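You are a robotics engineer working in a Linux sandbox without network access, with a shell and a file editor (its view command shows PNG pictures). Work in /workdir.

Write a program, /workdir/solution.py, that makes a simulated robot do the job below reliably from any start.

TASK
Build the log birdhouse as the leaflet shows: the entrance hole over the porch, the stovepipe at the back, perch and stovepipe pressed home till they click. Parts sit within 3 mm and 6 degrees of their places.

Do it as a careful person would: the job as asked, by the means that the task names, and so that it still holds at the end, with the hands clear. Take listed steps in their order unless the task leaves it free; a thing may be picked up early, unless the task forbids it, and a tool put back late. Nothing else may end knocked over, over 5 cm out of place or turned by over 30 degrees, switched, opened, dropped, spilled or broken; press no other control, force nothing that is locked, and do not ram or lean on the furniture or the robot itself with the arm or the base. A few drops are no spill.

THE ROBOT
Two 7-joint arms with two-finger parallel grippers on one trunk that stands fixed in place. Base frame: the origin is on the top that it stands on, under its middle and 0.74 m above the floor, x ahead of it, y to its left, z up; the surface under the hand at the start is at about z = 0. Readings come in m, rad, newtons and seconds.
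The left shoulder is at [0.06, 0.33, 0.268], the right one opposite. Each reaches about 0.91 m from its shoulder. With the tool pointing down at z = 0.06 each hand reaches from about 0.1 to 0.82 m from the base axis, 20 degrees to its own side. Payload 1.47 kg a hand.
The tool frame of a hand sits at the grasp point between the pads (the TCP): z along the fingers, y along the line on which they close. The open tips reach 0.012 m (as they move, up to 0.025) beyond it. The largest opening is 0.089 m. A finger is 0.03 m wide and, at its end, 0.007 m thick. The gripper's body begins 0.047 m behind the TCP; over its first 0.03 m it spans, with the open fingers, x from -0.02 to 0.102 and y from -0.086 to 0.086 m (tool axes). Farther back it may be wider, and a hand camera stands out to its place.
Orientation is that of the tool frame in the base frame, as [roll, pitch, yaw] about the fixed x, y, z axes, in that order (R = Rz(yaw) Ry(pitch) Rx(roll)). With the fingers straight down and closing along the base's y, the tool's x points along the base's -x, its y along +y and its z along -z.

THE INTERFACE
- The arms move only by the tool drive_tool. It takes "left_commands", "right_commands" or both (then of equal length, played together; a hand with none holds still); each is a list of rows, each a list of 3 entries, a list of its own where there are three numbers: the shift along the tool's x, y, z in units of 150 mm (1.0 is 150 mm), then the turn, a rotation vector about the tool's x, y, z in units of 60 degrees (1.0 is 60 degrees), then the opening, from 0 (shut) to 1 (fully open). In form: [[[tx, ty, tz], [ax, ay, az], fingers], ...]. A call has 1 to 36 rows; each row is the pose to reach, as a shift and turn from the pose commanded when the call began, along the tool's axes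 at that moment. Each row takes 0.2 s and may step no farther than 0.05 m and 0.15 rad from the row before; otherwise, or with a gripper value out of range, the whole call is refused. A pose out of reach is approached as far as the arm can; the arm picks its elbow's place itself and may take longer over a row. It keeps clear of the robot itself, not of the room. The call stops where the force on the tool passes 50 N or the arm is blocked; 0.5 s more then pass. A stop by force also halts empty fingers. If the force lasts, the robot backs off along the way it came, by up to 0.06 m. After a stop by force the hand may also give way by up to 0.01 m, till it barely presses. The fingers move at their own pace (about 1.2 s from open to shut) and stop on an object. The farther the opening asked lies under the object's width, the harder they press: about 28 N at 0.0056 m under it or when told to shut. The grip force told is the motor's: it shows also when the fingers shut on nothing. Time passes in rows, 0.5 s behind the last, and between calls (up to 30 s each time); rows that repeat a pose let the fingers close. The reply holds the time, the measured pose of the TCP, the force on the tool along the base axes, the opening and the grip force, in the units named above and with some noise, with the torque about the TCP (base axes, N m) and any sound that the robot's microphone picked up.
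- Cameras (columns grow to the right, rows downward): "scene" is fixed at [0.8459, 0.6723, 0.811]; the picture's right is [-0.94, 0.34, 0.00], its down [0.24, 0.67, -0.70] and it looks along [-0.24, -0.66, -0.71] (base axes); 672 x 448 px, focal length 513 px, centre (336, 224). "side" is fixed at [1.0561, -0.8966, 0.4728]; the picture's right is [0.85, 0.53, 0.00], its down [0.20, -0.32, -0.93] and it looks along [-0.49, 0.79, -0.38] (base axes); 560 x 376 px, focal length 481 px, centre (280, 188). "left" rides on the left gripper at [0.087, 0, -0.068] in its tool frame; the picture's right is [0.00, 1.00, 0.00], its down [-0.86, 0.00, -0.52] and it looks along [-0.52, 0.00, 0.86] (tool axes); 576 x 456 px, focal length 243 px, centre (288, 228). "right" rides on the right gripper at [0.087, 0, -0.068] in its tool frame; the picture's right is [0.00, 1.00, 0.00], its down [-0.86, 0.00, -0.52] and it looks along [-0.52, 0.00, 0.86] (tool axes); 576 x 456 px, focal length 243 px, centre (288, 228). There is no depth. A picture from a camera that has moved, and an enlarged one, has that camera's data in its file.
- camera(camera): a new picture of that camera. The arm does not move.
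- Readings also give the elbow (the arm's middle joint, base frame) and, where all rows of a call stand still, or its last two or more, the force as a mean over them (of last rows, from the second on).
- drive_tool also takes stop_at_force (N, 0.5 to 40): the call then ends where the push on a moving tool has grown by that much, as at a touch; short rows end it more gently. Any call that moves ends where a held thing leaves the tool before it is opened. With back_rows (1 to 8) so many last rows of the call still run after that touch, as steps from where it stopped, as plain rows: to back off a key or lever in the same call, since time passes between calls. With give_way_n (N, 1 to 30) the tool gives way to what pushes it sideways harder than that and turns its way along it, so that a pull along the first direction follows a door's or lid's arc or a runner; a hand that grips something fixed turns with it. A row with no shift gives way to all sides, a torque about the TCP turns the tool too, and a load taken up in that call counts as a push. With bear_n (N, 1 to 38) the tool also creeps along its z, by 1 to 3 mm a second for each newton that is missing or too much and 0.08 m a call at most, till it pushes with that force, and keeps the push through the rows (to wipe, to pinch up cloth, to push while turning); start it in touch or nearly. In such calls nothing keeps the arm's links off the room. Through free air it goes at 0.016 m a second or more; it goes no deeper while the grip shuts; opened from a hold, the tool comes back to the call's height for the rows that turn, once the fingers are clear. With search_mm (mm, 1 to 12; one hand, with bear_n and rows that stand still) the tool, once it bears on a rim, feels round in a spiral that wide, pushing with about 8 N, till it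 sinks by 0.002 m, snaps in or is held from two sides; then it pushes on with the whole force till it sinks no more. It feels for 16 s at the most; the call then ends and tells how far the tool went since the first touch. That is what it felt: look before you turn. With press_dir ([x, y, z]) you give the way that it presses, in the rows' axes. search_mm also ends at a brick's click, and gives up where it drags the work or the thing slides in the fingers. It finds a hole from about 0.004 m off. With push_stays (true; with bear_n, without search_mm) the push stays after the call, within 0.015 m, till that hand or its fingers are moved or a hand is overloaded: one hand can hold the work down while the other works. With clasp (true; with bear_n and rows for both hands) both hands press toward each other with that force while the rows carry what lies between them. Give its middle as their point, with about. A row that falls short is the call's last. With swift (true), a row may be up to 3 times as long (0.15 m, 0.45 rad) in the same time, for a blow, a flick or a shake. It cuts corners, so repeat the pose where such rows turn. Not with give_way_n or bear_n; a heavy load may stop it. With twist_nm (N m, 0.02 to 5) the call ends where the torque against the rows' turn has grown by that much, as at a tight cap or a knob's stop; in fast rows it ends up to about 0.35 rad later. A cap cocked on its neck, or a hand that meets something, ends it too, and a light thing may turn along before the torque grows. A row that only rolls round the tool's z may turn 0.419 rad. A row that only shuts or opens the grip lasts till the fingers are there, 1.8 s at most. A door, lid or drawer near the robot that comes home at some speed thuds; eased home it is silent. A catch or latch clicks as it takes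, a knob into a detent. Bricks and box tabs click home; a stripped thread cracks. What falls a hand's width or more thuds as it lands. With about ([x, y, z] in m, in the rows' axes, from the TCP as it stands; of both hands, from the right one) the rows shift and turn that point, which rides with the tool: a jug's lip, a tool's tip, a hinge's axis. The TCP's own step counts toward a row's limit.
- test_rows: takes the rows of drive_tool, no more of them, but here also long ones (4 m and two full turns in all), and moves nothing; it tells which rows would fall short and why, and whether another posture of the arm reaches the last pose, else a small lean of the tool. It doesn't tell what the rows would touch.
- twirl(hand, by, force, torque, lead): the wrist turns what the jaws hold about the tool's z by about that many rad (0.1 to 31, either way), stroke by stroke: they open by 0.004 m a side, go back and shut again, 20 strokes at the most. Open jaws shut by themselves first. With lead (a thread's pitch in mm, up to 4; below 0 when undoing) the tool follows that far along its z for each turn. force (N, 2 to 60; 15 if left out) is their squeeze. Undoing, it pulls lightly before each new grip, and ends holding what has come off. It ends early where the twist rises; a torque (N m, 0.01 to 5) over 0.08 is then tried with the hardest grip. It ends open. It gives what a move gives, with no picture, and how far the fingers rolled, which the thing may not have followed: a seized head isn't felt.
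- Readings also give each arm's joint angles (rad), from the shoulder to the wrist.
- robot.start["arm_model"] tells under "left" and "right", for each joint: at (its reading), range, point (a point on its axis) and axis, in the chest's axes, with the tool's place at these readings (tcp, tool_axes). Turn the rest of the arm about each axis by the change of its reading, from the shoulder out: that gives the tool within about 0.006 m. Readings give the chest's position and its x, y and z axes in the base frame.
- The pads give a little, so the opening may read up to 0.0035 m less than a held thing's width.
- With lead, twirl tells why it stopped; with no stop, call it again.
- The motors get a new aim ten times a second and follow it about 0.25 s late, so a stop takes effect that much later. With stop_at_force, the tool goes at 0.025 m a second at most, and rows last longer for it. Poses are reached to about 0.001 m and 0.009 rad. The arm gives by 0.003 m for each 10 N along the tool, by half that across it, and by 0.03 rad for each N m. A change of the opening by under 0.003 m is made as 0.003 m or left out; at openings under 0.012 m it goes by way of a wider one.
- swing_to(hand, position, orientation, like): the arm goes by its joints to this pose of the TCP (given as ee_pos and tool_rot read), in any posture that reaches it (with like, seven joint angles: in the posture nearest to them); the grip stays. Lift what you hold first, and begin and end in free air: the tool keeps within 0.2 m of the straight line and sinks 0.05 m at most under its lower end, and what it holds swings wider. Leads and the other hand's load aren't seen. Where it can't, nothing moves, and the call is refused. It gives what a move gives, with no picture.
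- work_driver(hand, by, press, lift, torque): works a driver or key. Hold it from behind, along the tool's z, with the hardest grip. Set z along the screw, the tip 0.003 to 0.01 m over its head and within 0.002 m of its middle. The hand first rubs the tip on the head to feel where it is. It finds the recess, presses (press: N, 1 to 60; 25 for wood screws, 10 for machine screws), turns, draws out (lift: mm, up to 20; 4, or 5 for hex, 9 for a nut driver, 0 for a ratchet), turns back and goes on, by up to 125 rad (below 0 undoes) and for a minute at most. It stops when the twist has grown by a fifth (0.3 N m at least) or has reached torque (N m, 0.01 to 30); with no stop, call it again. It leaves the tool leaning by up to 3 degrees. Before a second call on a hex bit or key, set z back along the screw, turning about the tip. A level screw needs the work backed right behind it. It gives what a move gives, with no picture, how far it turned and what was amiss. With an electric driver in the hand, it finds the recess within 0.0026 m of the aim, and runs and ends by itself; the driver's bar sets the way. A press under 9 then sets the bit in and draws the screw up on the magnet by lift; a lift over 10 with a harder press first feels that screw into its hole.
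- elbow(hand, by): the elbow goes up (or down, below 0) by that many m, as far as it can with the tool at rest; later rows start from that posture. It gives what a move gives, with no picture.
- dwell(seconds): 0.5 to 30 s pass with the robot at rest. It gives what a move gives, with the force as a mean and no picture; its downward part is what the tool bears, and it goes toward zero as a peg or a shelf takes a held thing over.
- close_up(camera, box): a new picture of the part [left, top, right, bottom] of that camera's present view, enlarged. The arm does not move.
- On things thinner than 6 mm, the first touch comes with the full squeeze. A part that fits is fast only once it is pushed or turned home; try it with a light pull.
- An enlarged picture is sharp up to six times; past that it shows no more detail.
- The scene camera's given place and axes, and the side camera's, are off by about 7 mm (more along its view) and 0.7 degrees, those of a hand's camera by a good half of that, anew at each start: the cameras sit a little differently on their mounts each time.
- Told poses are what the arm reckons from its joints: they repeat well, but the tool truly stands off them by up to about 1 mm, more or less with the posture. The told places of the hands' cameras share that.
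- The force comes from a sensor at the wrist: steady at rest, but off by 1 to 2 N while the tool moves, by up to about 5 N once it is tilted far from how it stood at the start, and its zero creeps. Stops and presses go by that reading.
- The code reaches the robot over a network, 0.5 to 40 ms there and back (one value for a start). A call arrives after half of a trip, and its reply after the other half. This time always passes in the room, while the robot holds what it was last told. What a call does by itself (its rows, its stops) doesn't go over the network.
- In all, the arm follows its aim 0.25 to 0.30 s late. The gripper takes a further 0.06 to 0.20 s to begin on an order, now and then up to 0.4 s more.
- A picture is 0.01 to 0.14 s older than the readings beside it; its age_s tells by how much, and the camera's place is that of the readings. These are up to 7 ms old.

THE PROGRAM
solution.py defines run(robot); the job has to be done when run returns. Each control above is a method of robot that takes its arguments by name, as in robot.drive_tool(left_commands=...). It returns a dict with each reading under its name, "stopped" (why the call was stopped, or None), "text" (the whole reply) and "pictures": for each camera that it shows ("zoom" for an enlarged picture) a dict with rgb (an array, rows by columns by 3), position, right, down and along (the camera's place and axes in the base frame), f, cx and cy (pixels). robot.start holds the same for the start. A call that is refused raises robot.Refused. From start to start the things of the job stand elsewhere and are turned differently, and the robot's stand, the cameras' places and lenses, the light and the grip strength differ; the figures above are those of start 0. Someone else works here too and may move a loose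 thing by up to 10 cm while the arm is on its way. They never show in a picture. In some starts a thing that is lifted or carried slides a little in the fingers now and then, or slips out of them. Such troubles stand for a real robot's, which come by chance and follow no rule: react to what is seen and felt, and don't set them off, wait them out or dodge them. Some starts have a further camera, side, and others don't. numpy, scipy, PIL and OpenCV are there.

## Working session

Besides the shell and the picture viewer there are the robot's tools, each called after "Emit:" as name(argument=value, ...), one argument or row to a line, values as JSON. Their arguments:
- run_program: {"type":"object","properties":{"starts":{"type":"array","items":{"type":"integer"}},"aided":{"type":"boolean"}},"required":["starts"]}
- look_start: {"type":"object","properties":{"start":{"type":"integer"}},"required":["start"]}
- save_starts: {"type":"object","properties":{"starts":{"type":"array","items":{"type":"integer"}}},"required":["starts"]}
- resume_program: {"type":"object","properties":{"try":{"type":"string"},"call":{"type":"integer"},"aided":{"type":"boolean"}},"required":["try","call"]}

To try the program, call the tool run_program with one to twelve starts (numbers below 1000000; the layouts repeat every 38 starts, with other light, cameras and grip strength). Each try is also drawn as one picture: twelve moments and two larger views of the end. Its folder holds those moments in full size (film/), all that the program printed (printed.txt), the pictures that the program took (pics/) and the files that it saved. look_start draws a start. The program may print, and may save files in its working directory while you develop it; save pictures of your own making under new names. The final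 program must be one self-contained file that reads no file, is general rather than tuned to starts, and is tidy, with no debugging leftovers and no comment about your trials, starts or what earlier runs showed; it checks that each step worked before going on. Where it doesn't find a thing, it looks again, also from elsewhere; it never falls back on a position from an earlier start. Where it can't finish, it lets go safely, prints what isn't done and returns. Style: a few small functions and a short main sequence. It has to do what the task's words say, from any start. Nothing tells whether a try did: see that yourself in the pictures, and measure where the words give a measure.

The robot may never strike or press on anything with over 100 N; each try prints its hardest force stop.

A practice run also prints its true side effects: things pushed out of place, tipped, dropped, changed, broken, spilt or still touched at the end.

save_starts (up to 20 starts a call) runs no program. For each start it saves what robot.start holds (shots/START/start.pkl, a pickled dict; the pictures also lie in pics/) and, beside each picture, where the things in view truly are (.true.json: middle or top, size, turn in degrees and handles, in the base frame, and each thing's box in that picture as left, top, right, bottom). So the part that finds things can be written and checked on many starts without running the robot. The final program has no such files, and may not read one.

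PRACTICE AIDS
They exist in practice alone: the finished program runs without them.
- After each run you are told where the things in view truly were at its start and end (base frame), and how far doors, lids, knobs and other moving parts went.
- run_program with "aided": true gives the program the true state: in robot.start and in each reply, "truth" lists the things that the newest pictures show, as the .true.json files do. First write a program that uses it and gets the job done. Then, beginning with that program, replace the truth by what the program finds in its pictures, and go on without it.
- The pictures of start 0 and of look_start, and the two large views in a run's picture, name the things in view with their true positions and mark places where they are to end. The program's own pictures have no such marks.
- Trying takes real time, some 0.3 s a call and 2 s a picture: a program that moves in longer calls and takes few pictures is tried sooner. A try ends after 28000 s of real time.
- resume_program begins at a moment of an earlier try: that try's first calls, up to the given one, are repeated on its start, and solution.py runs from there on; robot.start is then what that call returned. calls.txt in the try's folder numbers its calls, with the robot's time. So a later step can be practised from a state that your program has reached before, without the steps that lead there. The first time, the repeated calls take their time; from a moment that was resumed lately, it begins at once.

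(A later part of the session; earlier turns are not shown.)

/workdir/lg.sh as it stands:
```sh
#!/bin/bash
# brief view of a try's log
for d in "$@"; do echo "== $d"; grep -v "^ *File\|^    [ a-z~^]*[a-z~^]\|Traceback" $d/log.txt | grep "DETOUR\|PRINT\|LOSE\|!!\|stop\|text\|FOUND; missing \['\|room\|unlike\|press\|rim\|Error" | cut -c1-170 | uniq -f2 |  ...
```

Emit:
run_program(
  starts=[7,8,11,12,1,5],
)

```text
start 7: the program ran to its end; ended at 839 s after 573 calls; force stops 0; side effects: none; picture: runs/035_start7/film.png
truly, at the start (base frame, m): split sill log middle [0.676, 0.101, 0.014], turned -96.0 degrees; split sill log middle [0.634, 0.0, 0.014], turned 90.0 degrees; notched log middle [0.697, -0.159, 0.02], turned 75.0 degrees; notched log middle [0.67, -0.37, 0.02], turned 90.0 degrees; notched log middle [0.616, -0.2, 0.02], turned 90.0 degrees; notched log middle [0.616, -0.37, 0.02], turned 90.0 degrees; notched log middle [0.562, -0.2, 0.02], turned 90.0 degrees; notched log middle [0.562, -0.37, 0.02], turned 90.0 degrees; notched log middle [0.508, -0.2, 0.02], turned 90.0 degrees; notched log middle [0.508, -0.37, 0.02], turned 90.0 degrees; notched log middle [0.454, -0.2, 0.02], turned 90.0 degrees; notched log middle [0.454, -0.37, 0.02], turned 90.0 degrees; notched log middle [0.375, -0.174, 0.02], turned 69.0 degrees; notched log middle [0.4, -0.37, 0.02], turned 90.0 degrees; entrance gable middle [0.465, 0.135, 0.049], turned -180.0 degrees; plain gable middle [0.517, 0.249, 0.049], turned 6.0 degrees
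truly, at the end (base frame, m): split sill log middle [0.465, 0.048, 0.026], turned 0.0 degrees; split sill log middle [0.465, -0.047, 0.026], turned -180.0 degrees; notched log middle [0.418, 0.0, 0.054], turned 90.0 degrees; notched log middle [0.466, -0.048, 0.087], turned -180.0 degrees; notched log middle [0.513, 0.001, 0.054], turned 90.0 degrees; notched log middle [0.465, 0.048, 0.087], turned 180.0 degrees; notched log middle [0.465, -0.048, 0.043], turned -1.0 degrees; notched log middle [0.514, 0.0, 0.076], turned -90.0 degrees; notched log middle [0.513, 0.0, 0.032], turned -90.0 degrees; notched log middle [0.466, -0.047, 0.065], turned -180.0 degrees; notched log middle [0.465, 0.048, 0.043], turned 0.0 degrees; notched log middle [0.465, 0.049, 0.065], turned -180.0 degrees; notched log middle [0.417, 0.0, 0.032], turned 90.0 degrees; notched log middle [0.417, 0.0, 0.076], turned -90.0 degrees; entrance gable middle [0.48, 0.16, 0.049], turned 180.0 degrees; plain gable middle [0.517, 0.249, 0.049], turned 6.0 degrees
sill: the sill is not where it was
log: the log did not go all the way down
entrance gable: the gable did not go all the way down
entrance gable: the fingers cannot get at the entrance gable
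entrance gable: the fingers cannot get at the entrance gable
entrance gable: the fingers cannot get at the entrance gable
entrance gable: the fingers cannot get at the entrance gable
entrance gable: the fingers cannot get at the entrance gable
Stopped: the entrance gable could not be put in. Not put in: entrance gable, plain gable, roof, stovepipe.
END real 1590 leant 0

start 8: the program ran to its end; ended at 851 s after 607 calls; force stops 0; side effects: none; picture: runs/035_start8/film.png
truly, at the start (base frame, m): split sill log middle [0.691, 0.02, 0.014], turned 92.0 degrees; split sill log middle [0.634, 0.05, 0.014], turned 90.0 degrees; notched log middle [0.67, -0.15, 0.02], turned 90.0 degrees; notched log middle [0.67, -0.32, 0.02], turned 90.0 degrees; notched log middle [0.628, -0.16, 0.02], turned -93.0 degrees; notched log middle [0.616, -0.32, 0.02], turned 90.0 degrees; notched log middle [0.562, -0.15, 0.02], turned 90.0 degrees; notched log middle [0.562, -0.32, 0.02], turned 90.0 degrees; notched log middle [0.508, -0.15, 0.02], turned 90.0 degrees; notched log middle [0.508, -0.32, 0.02], turned 90.0 degrees; notched log middle [0.454, -0.15, 0.02], turned 90.0 degrees; notched log middle [0.454, -0.32, 0.02], turned 90.0 degrees; notched log middle [0.4, -0.15, 0.02], turned 90.0 degrees; notched log middle [0.39, -0.366, 0.02], turned 86.0 degrees; entrance gable middle [0.465, 0.185, 0.049], turned 180.0 degrees; plain gable middle [0.432, 0.26, 0.049], turned 6.0 degrees
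truly, at the end (base frame, m): split sill log middle [0.465, 0.002, 0.026], turned 180.0 degrees; split sill log middle [0.465, 0.098, 0.026], turned -180.0 degrees; notched log middle [0.417, 0.05, 0.054], turned 90.0 degrees; notched log middle [0.465, 0.003, 0.086], turned -180.0 degrees; notched log middle [0.514, 0.05, 0.054], turned -90.0 degrees; notched log middle [0.465, 0.098, 0.086], turned -180.0 degrees; notched log middle [0.465, 0.002, 0.043], turned 0.0 degrees; notched log middle [0.514, 0.051, 0.075], turned -90.0 degrees; notched log middle [0.513, 0.05, 0.032], turned -90.0 degrees; notched log middle [0.465, 0.003, 0.065], turned -180.0 degrees; notched log middle [0.465, 0.098, 0.043], turned 180.0 degrees; notched log middle [0.465, 0.098, 0.065], turned -180.0 degrees; notched log middle [0.417, 0.05, 0.032], turned 90.0 degrees; notched log middle [0.418, 0.05, 0.075], turned 90.0 degrees; entrance gable middle [0.513, 0.05, 0.126], turned 90.0 degrees; plain gable middle [0.416, 0.05, 0.126], turned -90.0 degrees
END real 1547 leant 0

start 11: the program ran to its end; ended at 920 s after 623 calls; force stops 0; side effects: none; picture: runs/035_start11/film.png
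truly, at the start (base frame, m): split sill log middle [0.698, -0.092, 0.014], turned 94.0 degrees; split sill log middle [0.634, -0.05, 0.014], turned 90.0 degrees; notched log middle [0.67, -0.25, 0.02], turned 90.0 degrees; notched log middle [0.67, -0.42, 0.02], turned 90.0 degrees; notched log middle [0.624, -0.243, 0.02], turned 95.0 degrees; notched log middle [0.616, -0.42, 0.02], turned 90.0 degrees; notched log middle [0.562, -0.25, 0.02], turned 90.0 degrees; notched log middle [0.562, -0.42, 0.02], turned 90.0 degrees; notched log middle [0.508, -0.25, 0.02], turned 90.0 degrees; notched log middle [0.508, -0.42, 0.02], turned 90.0 degrees; notched log middle [0.454, -0.25, 0.02], turned 90.0 degrees; notched log middle [0.454, -0.42, 0.02], turned 90.0 degrees; notched log middle [0.338, -0.136, 0.011], turned 92.0 degrees; notched log middle [0.4, -0.42, 0.02], turned 90.0 degrees; entrance gable middle [0.465, 0.085, 0.049], turned 180.0 degrees; plain gable middle [0.465, 0.145, 0.049], turned 180.0 degrees
truly, at the end (base frame, m): split sill log middle [0.465, -0.002, 0.026], turned 0.0 degrees; split sill log middle [0.464, -0.097, 0.026], turned 0.0 degrees; notched log middle [0.417, -0.049, 0.054], turned -90.0 degrees; notched log middle [0.464, -0.098, 0.086], turned 180.0 degrees; notched log middle [0.513, -0.05, 0.054], turned 90.0 degrees; notched log middle [0.465, -0.002, 0.086], turned 180.0 degrees; notched log middle [0.464, -0.097, 0.043], turned 0.0 degrees; notched log middle [0.513, -0.05, 0.075], turned -90.0 degrees; notched log middle [0.465, -0.001, 0.043], turned 0.0 degrees; notched log middle [0.464, -0.098, 0.065], turned 180.0 degrees; notched log middle [0.417, -0.05, 0.032], turned 90.0 degrees; notched log middle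 [0.465, -0.001, 0.065], turned 180.0 degrees; notched log middle [0.513, -0.049, 0.032], turned 90.0 degrees; notched log middle [0.417, -0.05, 0.075], turned -90.0 degrees; entrance gable middle [0.513, -0.05, 0.126], turned 89.0 degrees; plain gable middle [0.417, -0.049, 0.126], turned 89.0 degrees
stovepipe: the stovepipe is not where it was
END real 1919 leant 0

start 12: the program ran to its end; ended at 182 s after 124 calls; force stops 0; side effects: none; picture: runs/035_start12/film.png
truly, at the start (base frame, m): split sill log middle [0.695, 0.144, 0.014], turned 86.0 degrees; split sill log middle [0.634, 0.05, 0.014], turned 90.0 degrees; notched log middle [0.681, -0.086, 0.02], turned 98.0 degrees; notched log middle [0.724, -0.316, 0.011], turned 90.0 degrees; notched log middle [0.616, -0.15, 0.02], turned 90.0 degrees; notched log middle [0.616, -0.32, 0.02], turned 90.0 degrees; notched log middle [0.562, -0.15, 0.02], turned 90.0 degrees; notched log middle [0.562, -0.32, 0.02], turned 90.0 degrees; notched log middle [0.508, -0.15, 0.02], turned 90.0 degrees; notched log middle [0.508, -0.32, 0.02], turned 90.0 degrees; notched log middle [0.454, -0.15, 0.02], turned 90.0 degrees; notched log middle [0.454, -0.32, 0.02], turned 90.0 degrees; notched log middle [0.4, -0.15, 0.02], turned 90.0 degrees; notched log middle [0.37, -0.301, 0.02], turned 40.0 degrees; entrance gable middle [0.55, 0.452, 0.049], turned -65.0 degrees; plain gable middle [0.465, 0.245, 0.049], turned -180.0 degrees
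truly, at the end (base frame, m): split sill log middle [0.695, 0.144, 0.014], turned 86.0 degrees; split sill log middle [0.634, 0.05, 0.014], turned 90.0 degrees; notched log middle [0.681, -0.086, 0.02], turned 98.0 degrees; notched log middle [0.724, -0.316, 0.011], turned 90.0 degrees; notched log middle [0.616, -0.15, 0.02], turned 90.0 degrees; notched log middle [0.616, -0.32, 0.02], turned 90.0 degrees; notched log middle [0.562, -0.15, 0.02], turned 90.0 degrees; notched log middle [0.562, -0.32, 0.02], turned 90.0 degrees; notched log middle [0.508, -0.15, 0.02], turned 90.0 degrees; notched log middle [0.508, -0.32, 0.02], turned 90.0 degrees; notched log middle [0.454, -0.15, 0.02], turned 90.0 degrees; notched log middle [0.454, -0.32, 0.02], turned 90.0 degrees; notched log middle [0.4, -0.15, 0.02], turned 90.0 degrees; notched log middle [0.37, -0.301, 0.02], turned 40.0 degrees; entrance gable middle [0.55, 0.452, 0.049], turned -65.0 degrees; plain gable middle [0.465, 0.245, 0.049], turned -180.0 degrees
perch: the perch is not where it was
perch: the perch is not where it was
perch: the perch is not where it was
perch: the perch is not where it was
perch: the perch is not where it was
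Stopped: the perch could not be put in. Not put in: perch, sill, sill, log, log, log, log, log, log, log, log, log, log, log, log, entrance gable, plain gable, roof, stovepipe.
END real 257 leant 0

start 1: the program ran to its end; ended at 990 s after 688 calls; force stops 0; side effects: none; picture: runs/035_start1/film.png
truly, at the start (base frame, m): split sill log middle [0.704, 0.03, 0.014], turned 118.0 degrees; split sill log middle [0.634, -0.05, 0.014], turned 90.0 degrees; notched log middle [0.691, -0.232, 0.02], turned 73.0 degrees; notched log middle [0.7, -0.417, 0.02], turned -82.0 degrees; notched log middle [0.616, -0.25, 0.02], turned 90.0 degrees; notched log middle [0.616, -0.42, 0.02], turned 90.0 degrees; notched log middle [0.562, -0.25, 0.02], turned 90.0 degrees; notched log middle [0.562, -0.42, 0.02], turned 90.0 degrees; notched log middle [0.508, -0.25, 0.02], turned 90.0 degrees; notched log middle [0.508, -0.42, 0.02], turned 90.0 degrees; notched log middle [0.454, -0.25, 0.02], turned 90.0 degrees; notched log middle [0.454, -0.42, 0.02], turned 90.0 degrees; notched log middle [0.4, -0.25, 0.02], turned 90.0 degrees; notched log middle [0.366, -0.434, 0.02], turned -42.0 degrees; entrance gable middle [0.406, 0.117, 0.049], turned -22.0 degrees; plain gable middle [0.599, 0.331, 0.049], turned -125.0 degrees
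truly, at the end (base frame, m): split sill log middle [0.465, -0.003, 0.026], turned 180.0 degrees; split sill log middle [0.465, -0.099, 0.026], turned 180.0 degrees; notched log middle [0.418, -0.05, 0.054], turned -90.0 degrees; notched log middle [0.465, -0.098, 0.086], turned 179.0 degrees; notched log middle [0.514, -0.051, 0.054], turned 90.0 degrees; notched log middle [0.465, -0.003, 0.086], turned 180.0 degrees; notched log middle [0.465, -0.098, 0.043], turned -1.0 degrees; notched log middle [0.513, -0.05, 0.075], turned -91.0 degrees; notched log middle [0.513, -0.05, 0.032], turned -91.0 degrees; notched log middle [0.465, -0.098, 0.065], turned 179.0 degrees; notched log middle [0.465, -0.002, 0.043], turned 0.0 degrees; notched log middle [0.465, -0.002, 0.065], turned 179.0 degrees; notched log middle [0.417, -0.05, 0.032], turned 89.0 degrees; notched log middle [0.418, -0.05, 0.075], turned 89.0 degrees; entrance gable middle [0.513, -0.05, 0.126], turned -90.0 degrees; plain gable middle [0.417, -0.05, 0.126], turned 90.0 degrees
log: the log is not where it was
log: the log is not where it was
entrance gable: the left arm was stopped (stopped in row 2 (left hand): the held thing left the tool; the commanded pose is now the measured one)
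END real 1549 leant 0

start 5: the program ran to its end; ended at 50 s after 20 calls; force stops 0; side effects: none; picture: runs/035_start5/film.png
truly, at the start (base frame, m): split sill log middle [0.686, 0.05, 0.014], turned 90.0 degrees; split sill log middle [0.634, 0.05, 0.014], turned 90.0 degrees; notched log middle [0.683, -0.114, 0.02], turned -93.0 degrees; notched log middle [0.677, -0.309, 0.02], turned -100.0 degrees; notched log middle [0.616, -0.15, 0.02], turned 90.0 degrees; notched log middle [0.609, -0.377, 0.02], turned -79.0 degrees; notched log middle [0.562, -0.15, 0.02], turned 90.0 degrees; notched log middle [0.562, -0.32, 0.02], turned 90.0 degrees; notched log middle [0.508, -0.15, 0.02], turned 90.0 degrees; notched log middle [0.508, -0.32, 0.02], turned 90.0 degrees; notched log middle [0.454, -0.15, 0.02], turned 90.0 degrees; notched log middle [0.454, -0.32, 0.02], turned 90.0 degrees; notched log middle [0.4, -0.15, 0.02], turned 90.0 degrees; notched log middle [0.371, -0.349, 0.02], turned -49.0 degrees; entrance gable middle [0.492, 0.246, 0.049], turned -151.0 degrees; plain gable middle [0.641, 0.279, 0.049], turned -151.0 degrees
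truly, at the end (base frame, m): split sill log middle [0.686, 0.05, 0.014], turned 90.0 degrees; split sill log middle [0.634, 0.05, 0.014], turned 90.0 degrees; notched log middle [0.683, -0.114, 0.02], turned -93.0 degrees; notched log middle [0.677, -0.309, 0.02], turned -100.0 degrees; notched log middle [0.616, -0.15, 0.02], turned 90.0 degrees; notched log middle [0.609, -0.377, 0.02], turned -79.0 degrees; notched log middle [0.562, -0.15, 0.02], turned 90.0 degrees; notched log middle [0.562, -0.32, 0.02], turned 90.0 degrees; notched log middle [0.508, -0.15, 0.02], turned 90.0 degrees; notched log middle [0.508, -0.32, 0.02], turned 90.0 degrees; notched log middle [0.454, -0.15, 0.02], turned 90.0 degrees; notched log middle [0.454, -0.32, 0.02], turned 90.0 degrees; notched log middle [0.4, -0.15, 0.02], turned 90.0 degrees; notched log middle [0.371, -0.349, 0.02], turned -49.0 degrees; entrance gable middle [0.492, 0.246, 0.049], turned -151.0 degrees; plain gable middle [0.641, 0.279, 0.049], turned -151.0 degrees
Stopped: the base was not found. Not put in: perch, sill, sill, log, log, log, log, log, log, log, log, log, log, log, log, entrance gable, plain gable, roof, stovepipe.
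END real 37 leant 0
```

```bash
cd /workdir; wc -l src/*.py; N=60 ./lg.sh runs/035_start5; echo ------; N=60 ./lg.sh runs/035_start12; ls runs/035_start5 runs/035_start12
```

```text
  189 src/a_geom.py
  188 src/b_view.py
   91 src/b_zsearch.py
   56 src/b_zzfind.py
  201 src/c_arm.py
  231 src/d_plan.py
  214 src/e_bench.py
  386 src/f_build.py
 1556 total
== runs/035_start5
  17   40s PRINT Stopped: the base was not found. Not put in: perch, sill, sill, log, log, log, log, log, log, log, log, log, log, log, log, entrance gable, plain gable, 
  20   50s PRINT END real 37 leant 0
------
== runs/035_start12
  76  121s LOSE perch [671.6 398.1  15.8]
  76  121s PRINT perch: the perch is not where it was
  87  134s LOSE perch [670.8 397.9  15.8]
  87  134s PRINT perch: the perch is not where it was
  98  148s LOSE perch [671.4 398.3  15.8]
  98  148s PRINT perch: the perch is not where it was
 109  162s LOSE perch [671.2 398.1  15.8]
 109  162s PRINT perch: the perch is not where it was
 120  176s LOSE perch [671.  398.1  15.8]
 120  176s PRINT perch: the perch is not where it was
 120  176s PRINT Stopped: the perch could not be put in. Not put in: perch, sill, sill, log, log, log, log, log, log, log, log, log, log, log, log, entrance gable, plain 
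 124  182s PRINT END real 257 leant 0
runs/035_start12:
calls.txt
d0074_refine.jpg
d0076_lose.jpg
d0076_refine.jpg
d0085_refine.jpg
d0087_lose.jpg
d0087_refine.jpg
d0096_refine.jpg
d0098_lose.jpg
d0098_refine.jpg
d0107_refine.jpg
d0109_lose.jpg
d0109_refine.jpg
d0118_refine.jpg
d0120_lose.jpg
d0120_refine.jpg
film
film.png
log.txt
pics
printed.txt
solution.py
state0068.pkl

runs/035_start5:
calls.txt
film
film.png
log.txt
pics
printed.txt
solution.py
```

```bash
cd /workdir; cat src/a_geom.py src/b_view.py
```

```text
"""Builds the log birdhouse with two arms, guided by the cameras on their hands.

Lengths are in mm and angles in degrees (joint angles in rad); poses are 4 x 4 matrices.
"""
import functools
import itertools
from collections import Counter

import cv2
import numpy as np
from numpy.linalg import inv, norm
from scipy.ndimage import maximum_filter1d
from scipy.spatial import ConvexHull
from scipy.spatial.transform import Rotation


class Trouble(Exception):
    """A step did not go as it should have."""


# ---------------------------------------------------------------- poses

def frame(position=(0, 0, 0), rotation=np.eye(3)):
    pose = np.eye(4)
    pose[:3, :3], pose[:3, 3] = rotation, position
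    return pose


def shift(x=0, y=0, z=0):
    return frame((x, y, z))


def twist(six):
    """The pose made of three shifts and a rotation vector."""
    return frame(six[:3], Rotation.from_rotvec(six[3:], degrees=True).as_matrix())


def untwist(pose):
    return np.r_[pose[:3, 3], Rotation.from_matrix(pose[:3, :3]).as_rotvec(degrees=True)]


def turn(axis, angle):
    return twist(np.eye(6)[3 + 'xyz'.index(axis)] * angle)


def carry(pose, points):
    """The points in the outer frame; the pose may be a stack of poses."""
    return points @ np.swapaxes(pose[..., :3, :3], -1, -2) + pose[..., None, :3, 3]


def apart(first, second):
    """Distance and angle between two poses."""
    step = untwist(inv(first) @ second)
    return norm(step[:3]), norm(step[3:])


def between(stops, count):
    """The poses on straight lines through the stops, in so many steps from each to the next."""
    return np.array([start @ twist(untwist(inv(start) @ end) * k / count)
                     for start, end in zip(stops, stops[1:]) for k in range(count)] + [stops[-1]])


def ramp(value, low, high):
    return np.clip((value - low) / (high - low), 0, 1)


DOWN = turn('x', 180)


# ---------------------------------------------------------------- shapes
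# A shape is a list of convex solids, each given by its corners and its colour.

CIRCLE = np.linspace(0, 2 * np.pi, 36, endpoint=False)


def lathe(*profile):
    """A solid round the x axis, from pairs of x and radius."""
    return np.array([(x, r * np.cos(a), r * np.sin(a)) for x, r in profile for a in CIRCLE])


def post(x, y, *profile):
    """A solid round an upright axis, from pairs of z and radius."""
    return lathe(*profile)[:, [1, 2, 0]] + (x, y, 0)


def box(xs, ys, zs):
    return np.array(list(itertools.product(xs, ys, zs)), float)


def bar(xs, section):
    """A solid along x, from the y and z of its section's corners."""
    return np.array([(x, y, z) for x in xs for y, z in section], float)


def billet(xs, low, high):
    """A length of round log, sawn flat at two heights."""
    z = np.clip(11 * np.sin(CIRCLE), low, high)
    return bar(xs, np.c_[np.sign(np.cos(CIRCLE)) * np.sqrt(121 - z * z), z])


def notched(colour, low, mouths):
    floor = max(low, -5.25)
    return ([(billet((-70, 70), floor, 5.25), colour)]
            + [(billet(xs, low, 10.5), colour) for xs in ((-70, -59.7), (-36.3, 36.3), (59.7, 70))]
            + [(post(x, 0, (z, 3.7)), 'hole') for x in (-PIN, PIN) for z in mouths])


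def fingertip(gap):
    """How far the fingertips reach beyond the TCP."""
    return np.sqrt(55 ** 2 - (gap / 2 - 9) ** 2) - 30.1


def pads(gap):
    tip = fingertip(gap)
    arc = [(11 + 4 * np.sin(a), tip - 4 + 4 * np.cos(a)) for a in CIRCLE[:10:3]] + [(15, tip - 39)]
    return [(np.array([(s * x, side * y, z) for x, z in arc for s in (-1, 1) for y in (gap / 2, gap / 2 + 6.5)]),
             'black') for side in (-1, 1)]


def hand(gap):
    tip, y = fingertip(gap), gap / 2
    knuckle = (52 + 0.41 * gap, -36 - 0.35 * gap)
    finger = [bar((-11, 11), [(y + 2, tip - 10), (y + 13, tip - 10), (y + 32, tip - 58), (y + 2, tip - 58)]),
              bar((-15, 15), [(y + 1, tip - 39), (y + 17, tip - 39), (27, -60), (12, -60)]),
              bar((-8, 8), [(y + 20, tip - 50), knuckle, (50, -85), (y + 20, -60)])]
    body = [np.r_[box((-20, 28), (-50, 50), [-47]), box((-38, 38), (-48, 48), [-150])],
            box((-45, 45), (-45, 45), (-290, -150)), box((-57, -30), (-20, 20), (-122, -84)),
            np.r_[box((76, 106), (-12, 12), (-96, -64)), box([38], (-6, 6), (-126, -112))]]
    return pads(gap) + [(solid, 'black') for solid in finger + [f * (1, -1, 1) for f in finger] + body]


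PIN, PORCH, PEG, RIDGE = 48, 100, -55, 89
BACK = 40
SHAPES = {
    'base': [(post(PORCH, 0, (0, 4.1)), 'hole')]
            + [(post(x, y, (0, 2.7), (78, 2.7), (81, 1.8)), 'bark') for x in (-PIN, PIN) for y in (-PIN, PIN)],
    'leaflet': [(bar((0, -1.5), [(-210, 0), (210, 0), (-210, 297), (210, 297)]) @ turn('y', 28)[:3, :3], 'paper')],
    'sill': notched('pale', 0, (5.25, -0.01)),
    'log': notched('bark', -10.5, (5.25,)),
    'gable': [(billet((-70, 70), -10.5, 9.8), 'bark'),
              (bar((-4.9, 4.9), [(-70, 9.8), (-70, 10.9), (0, 68.7), (70, 10.9), (70, 9.8)])[:, [1, 0, 2]], 'plank')],
    'roof': [(bar((-78, 78), [(s * 83.2, 3.4), (s * 79.8, -0.7), (0, 69.6), (0, 76.5)]), 'green') for s in (-1, 1)]
            + [(bar((-81.8, 81.8), [(s * y, z) for s in (-1, 1) for y, z in ((8, 68.5), (8, 86), (5, RIDGE))]), 'bark'),
               (post(PEG, 0, (RIDGE, 3.2), (RIDGE + 8, 2.6)), 'peg')],
    'perch': [(lathe((-9.7, 3), (-7.3, 4), (0, 4)), 'bark'), (lathe((0, 7.9), (6, 7.1)), 'bark'),
              (lathe((0, 7.1), (62, 7.1)), 'bark'), (lathe((61.5, 7.5), (65, 11), (69.3, 11), (70.8, 8.7)), 'bark')],
    'stovepipe': [(lathe((0, 8), (9, 8)), 'steel'), (lathe((9, 7.5), (27.6, 7.5)), 'steel'),
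                  (lathe((27.6, 11.6), (28.7, 11.6), (36.2, 0.4)), 'steel')],
}
JIG = [(box((-99.5, 239.5), (-450, 450), [-11]), 'board'), (box((-83, 133), (-88, 88), [0]), 'board'),
       (post(170.5, 189, (0, 11)), 'board')]
# The other ways in which a part may lie, reckoned from how it stands.
ROLLED = {'log': [turn('x', angle) for angle in (30, 60, 90, -60, -30)], 'sill': [shift(z=10.5) @ turn('x', 180)],
          'gable': [turn('z', yaw) @ turn('x', angle) for yaw in (0, 180) for angle in (20, 40, 60, 80, 95)]}


def skin(solids, spacing):
    """Points spread over the surfaces of convex solids."""
    points = []
    for corners in solids:
        for a, b, c in corners[ConvexHull(corners).simplices]:
            a, b, c = min((a, b, c), (b, c, a), (c, a, b), key=lambda ends: norm(ends[1] - ends[2]))
            u, v = np.meshgrid(*(np.linspace(0, 1, int(norm(side) / spacing) + 2) for side in (b - a, c - b)))
            points.append(a + u.reshape(-1, 1) * (b - a + v.reshape(-1, 1) * (c - b)))
    points = np.concatenate(points)
    return points[np.unique(np.rint(points / (0.8 * spacing)), axis=0, return_index=True)[1]].astype(np.float32)


@functools.cache
def part_skin(kind, spacing):
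    return skin([corners for corners, colour in SHAPES[kind] if colour != 'hole'], spacing)


@functools.cache
def hand_skin(shut, opening):
    """The room that a hand needs to open and to draw back."""
    swept = [np.r_[a, b, b - (0, 0, BACK)] for (a, _), (b, _) in zip(hand(shut), hand(opening))]
    tips = [np.r_[a, b] for (a, _), (b, _) in zip(pads(shut), pads(opening))]
    return np.concatenate(tips + [skin(swept[:4] + swept[5:6], 4), skin(swept[4:5] + swept[6:], 9)]).astype(np.float32)


class Part:
    def __init__(self, kind, pose):
        self.kind, self.pose, self.shape = kind, pose, SHAPES[kind]
        self.placed = False

    @property
    def overturned(self):
        return self.kind in ('sill', 'gable') and self.pose[2, 2] < 0.5


# ---------------------------------------------------------------- fitting shapes to pictures

LENS = np.array([[0, -0.8557, -0.5174, 86.6], [1, 0, 0, 0], [0, -0.5174, 0.8557, -66.4], [0, 0, 0, 1]])


class View:
    """A picture from a hand's camera, with the pose that the tool had."""

    def __init__(self, picture, arm):
        axes = Rotation.from_matrix(np.transpose([picture[k] for k in ('right', 'down', 'along')]))
        self.told = frame(np.multiply(picture['position'], 1000), axes.as_matrix()) @ inv(LENS)
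        self.arm, self.gap = arm, arm.gap
        self.rgb = picture['rgb'].astype(np.float32)
        self.size = np.array(self.rgb.shape[1::-1])
        self.focus, self.centre = picture['f'], np.array([picture['cx'], picture['cy']]) - 0.5
        self.cover([])

    @property
    def tool(self):
        return shift(*self.arm.offset) @ self.told

    @property
    def camera(self):
        return self.tool @ self.arm.lens

    def project(self, points, camera=None):
        seen = carry(inv(self.camera if camera is None else camera), points)
        return seen[..., :2] / np.maximum(seen[..., 2:], 5) * self.focus + self.centre

    def cover(self, parts):
        """Notes for each pixel how near the fingers or one of the given parts stand in front of it."""
        self.nearest = np.full(self.size[::-1], 1e4, np.float32)
        solids = [carry(part.pose, corners) for part in parts for corners, _ in part.shape]
        solids = [(norm(s.mean(0) - self.camera[:3, 3]), s) for s in solids]
        solids += [(0, carry(self.tool, corners)) for corners, _ in hand(self.gap)[:9]]
        for distance, corners in sorted(solids, key=lambda s: -s[0]):
            rim = cv2.convexHull(self.project(corners).clip(-3e4, 3e4).astype(np.int32))
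            cv2.fillConvexPoly(self.nearest, rim, distance)
        self.nearest = cv2.erode(self.nearest, np.ones((5, 5)))

    def shows(self, points, slack=12):
        return pixels(self.nearest, self.project(points)) > norm(points - self.camera[:3, 3], axis=-1) - slack


def pixels(image, places):
    """The image's values at these places, and zero outside it."""
    places = places.astype(np.float32)
    values = cv2.remap(image, np.atleast_2d(places[..., 0]), np.atleast_2d(places[..., 1]), cv2.INTER_LINEAR)
    return values.reshape(places.shape[:-1] + image.shape[2:])


def facing(rim, eye):
    """How squarely a hole in a shape's upper or lower side faces the eye."""
    return np.copysign(1, rim[0, 2]) * (eye[2] - rim[0, 2]) / norm(eye - rim[0])


def outline(view, shape, pose, step=4):
    """For each solid: its colour, points on its visible outline, their pixels and the outward normals there."""
    eye = carry(inv(pose), view.camera[None, :3, 3])[0]
    rims, found = [], []
    for corners, colour in shape:
        if colour == 'hole' and facing(corners, eye) < 0.6:
            continue
        places = view.project(carry(pose, corners))
        order = cv2.convexHull(places.astype(np.float32), returnPoints=False).ravel()
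        order = np.r_[order, order[0]]
        sides = np.diff(places[order], axis=0)
        lengths = norm(sides, axis=1) + 1e-9
        normals = sides[:, ::-1] * (1, -1) / lengths[:, None]
        rims.append((colour, corners[order], lengths, normals, (places[order[1:]] * normals).sum(1)))
    for index, (colour, corners, lengths, normals, _) in enumerate(rims):
        ends = np.r_[0, np.cumsum(lengths)]
        stations = np.linspace(0, ends[-1], int(np.clip(ends[-1] / step, 12, 250)), endpoint=False) + 1e-3
        points = np.transpose([np.interp(stations, ends, corners[:, k]) for k in range(3)])
        places = view.project(carry(pose, points))
        outward = normals[np.minimum(np.searchsorted(ends, stations), len(normals)) - 1]
        keep = ((places > 5) & (places < view.size - 6)).all(1)
        if colour != 'black':
            keep &= view.shows(carry(pose, points))
        for other, (its_colour, _, _, its_normals, bounds) in enumerate(rims):
            if other > index or (other < index and its_colour == colour):
                margin = 0.7 if other > index else -0.1
                keep &= ((places + outward * margin) @ its_normals.T - bounds).max(1) > (0 if other > index else 0.1)
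        if keep.any():
            found.append((colour, points[keep], places[keep], outward[keep]))
    return found


# How a colour stands out from what lies behind it, as weights on the logarithms of red, green and blue.
CONTRAST = {'bark': (1, -1, 0), 'hole': (0, -0.3, 0), 'black': (0, -0.3, 0), 'pale': (0.5, 0.15, -0.5)}


def edges(view, colour, places, normals, reach):
    """How far along each normal the likeliest edge lies, and how strong it is."""
    steps = np.arange(-reach - 1.25, reach + 1.3, 0.5)
    rgb = pixels(view.rgb, places[:, None] + normals[:, None] * steps[:, None])
    drop = np.log(rgb[:, :-3] + 20) - np.log(rgb[:, 3:] + 20)
    strength = norm(rgb[:, :-3] - rgb[:, 3:], axis=2)
    likely = norm(drop, axis=2)
    if colour in CONTRAST:
        likely = np.minimum(likely, 0.25 * likely + 4 * np.maximum(drop @ CONTRAST[colour], 0))
    offsets = (steps[3:] + steps[:-3]) / 2
    peaks = (strength[:, 1:-1] >= strength[:, :-2]) & (strength[:, 1:-1] >= strength[:, 2:])
    merit = likely[:, 1:-1] * peaks * np.exp(-0.5 * (offsets[1:-1] / reach) ** 2)
    rows, best = np.arange(len(places)), merit.argmax(1) + 1
    before, peak, after = (strength[rows, best + k] for k in (-1, 0, 1))
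    fine = np.clip((after - before) / (4 * np.maximum(2 * peak - before - after, 1e-3)), -0.25, 0.25)
    return offsets[best] + fine, likely[rows, best] * peaks[rows, best - 1]


def matches(view, shape, pose, reach):
    """Outline points, the edge pixels found for them, their normals and weights; None if nothing is in view."""
    found = []
    for colour, points, places, normals in outline(view, shape, pose):
        offset, strength = edges(view, colour, places, normals, reach)
        found.append((points, places + normals * offset[:, None], normals, ramp(strength, 0.06, 0.25)))
    return [np.concatenate(column) for column in zip(*found)] or None


def settle(scene, spread, reaches):
    """Finds the parameters, near zero by their spread, for which the outlines lie on the pictures' edges.

    scene(parameters) lists the outlines as (view, camera pose, shape, pose).
    """
    spread = np.array(spread, float)
    values = np.zeros(len(spread))
    for reach in reaches:
        found = [matches(view, shape, view.camera @ inv(camera) @ pose, reach)
                 for view, camera, shape, pose in scene(values)]
        if not any(found):
            break
        weights = np.concatenate([match[3] for match in found if match])

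        def misses(trial):
            return np.concatenate([((view.project(carry(pose, match[0]), camera) - match[1]) * match[2]).sum(1)
                                   for (view, camera, _, pose), match in zip(scene(trial), found) if match])

        miss = misses(values)
        slopes = np.transpose([misses(values + step) - miss for step in np.eye(len(values)) * 0.01]) / 0.01
        change = np.zeros(len(values))
        for scale in (1, 0.5, 0.3, 0.2):
            trust = weights / (1 + ((miss + slopes @ change) / (scale * reach)) ** 2) / reach ** 2
            change = -np.linalg.solve(slopes.T * trust @ slopes + np.diag(spread ** -2),
                                      slopes.T * trust @ miss + values / spread ** 2)
        values = values + change
    return values


def align(shape, pose, views, spread, reaches=(6, 4, 3, 2, 1.5), axes=np.eye(4)):
    """The pose near the given one that the views show; the spread is along and about these axes of the shape."""
    def moved(six):
        return pose @ axes @ twist(six) @ inv(axes)

    return moved(settle(lambda six: [(v, v.camera, shape, moved(six)) for v in views], spread, reaches))


def marks(shape, pose, views, colours=None):
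    """For points on the shape's visible outline (of these colours), how surely each lies on an edge."""
    return np.concatenate([np.zeros(0)] + [
        ramp(strength, 0.05, 0.15) * (np.abs(offset) < 1.1)
        for view in views for colour, _, places, normals in outline(view, shape, pose) if colour in (colours or [colour])
        for offset, strength in [edges(view, colour, places, normals, 2)]])


def support(shape, pose, views):
    """The share of the shape's visible outline that lies on edges."""
    found = marks(shape, pose, views)
    return found.sum() / max(len(found), 40)


def dark_holes(shape, pose, views):
    """How many times the views show a dark spot where the shape has a hole."""
    count = 0
    for view, rim in itertools.product(views, [rim for rim, colour in shape if colour == 'hole']):
        middle, eye = rim.mean(0), carry(inv(pose), view.camera[None, :3, 3])[0]
        if view.shows(carry(pose, middle[None]))[0] and facing(rim, eye) > 0.3:
            inner, outer = (pixels(view.rgb, view.project(carry(pose, middle + k * (rim - middle))))[:, 0] + 20
                            for k in (0.5, 1.6))
            count += ramp(np.percentile(outer, 30) / np.percentile(inner, 80), 1.15, 1.8)
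    return count


def evidence(shape, pose, views):
    """How much speaks for this pose rather than against it; small features count double."""
    found = np.r_[marks(shape, pose, views), marks(shape, pose, views, ['hole', 'peg'])]
    return (found - 0.5).sum() + 15 * dark_holes(shape, pose, views)
```

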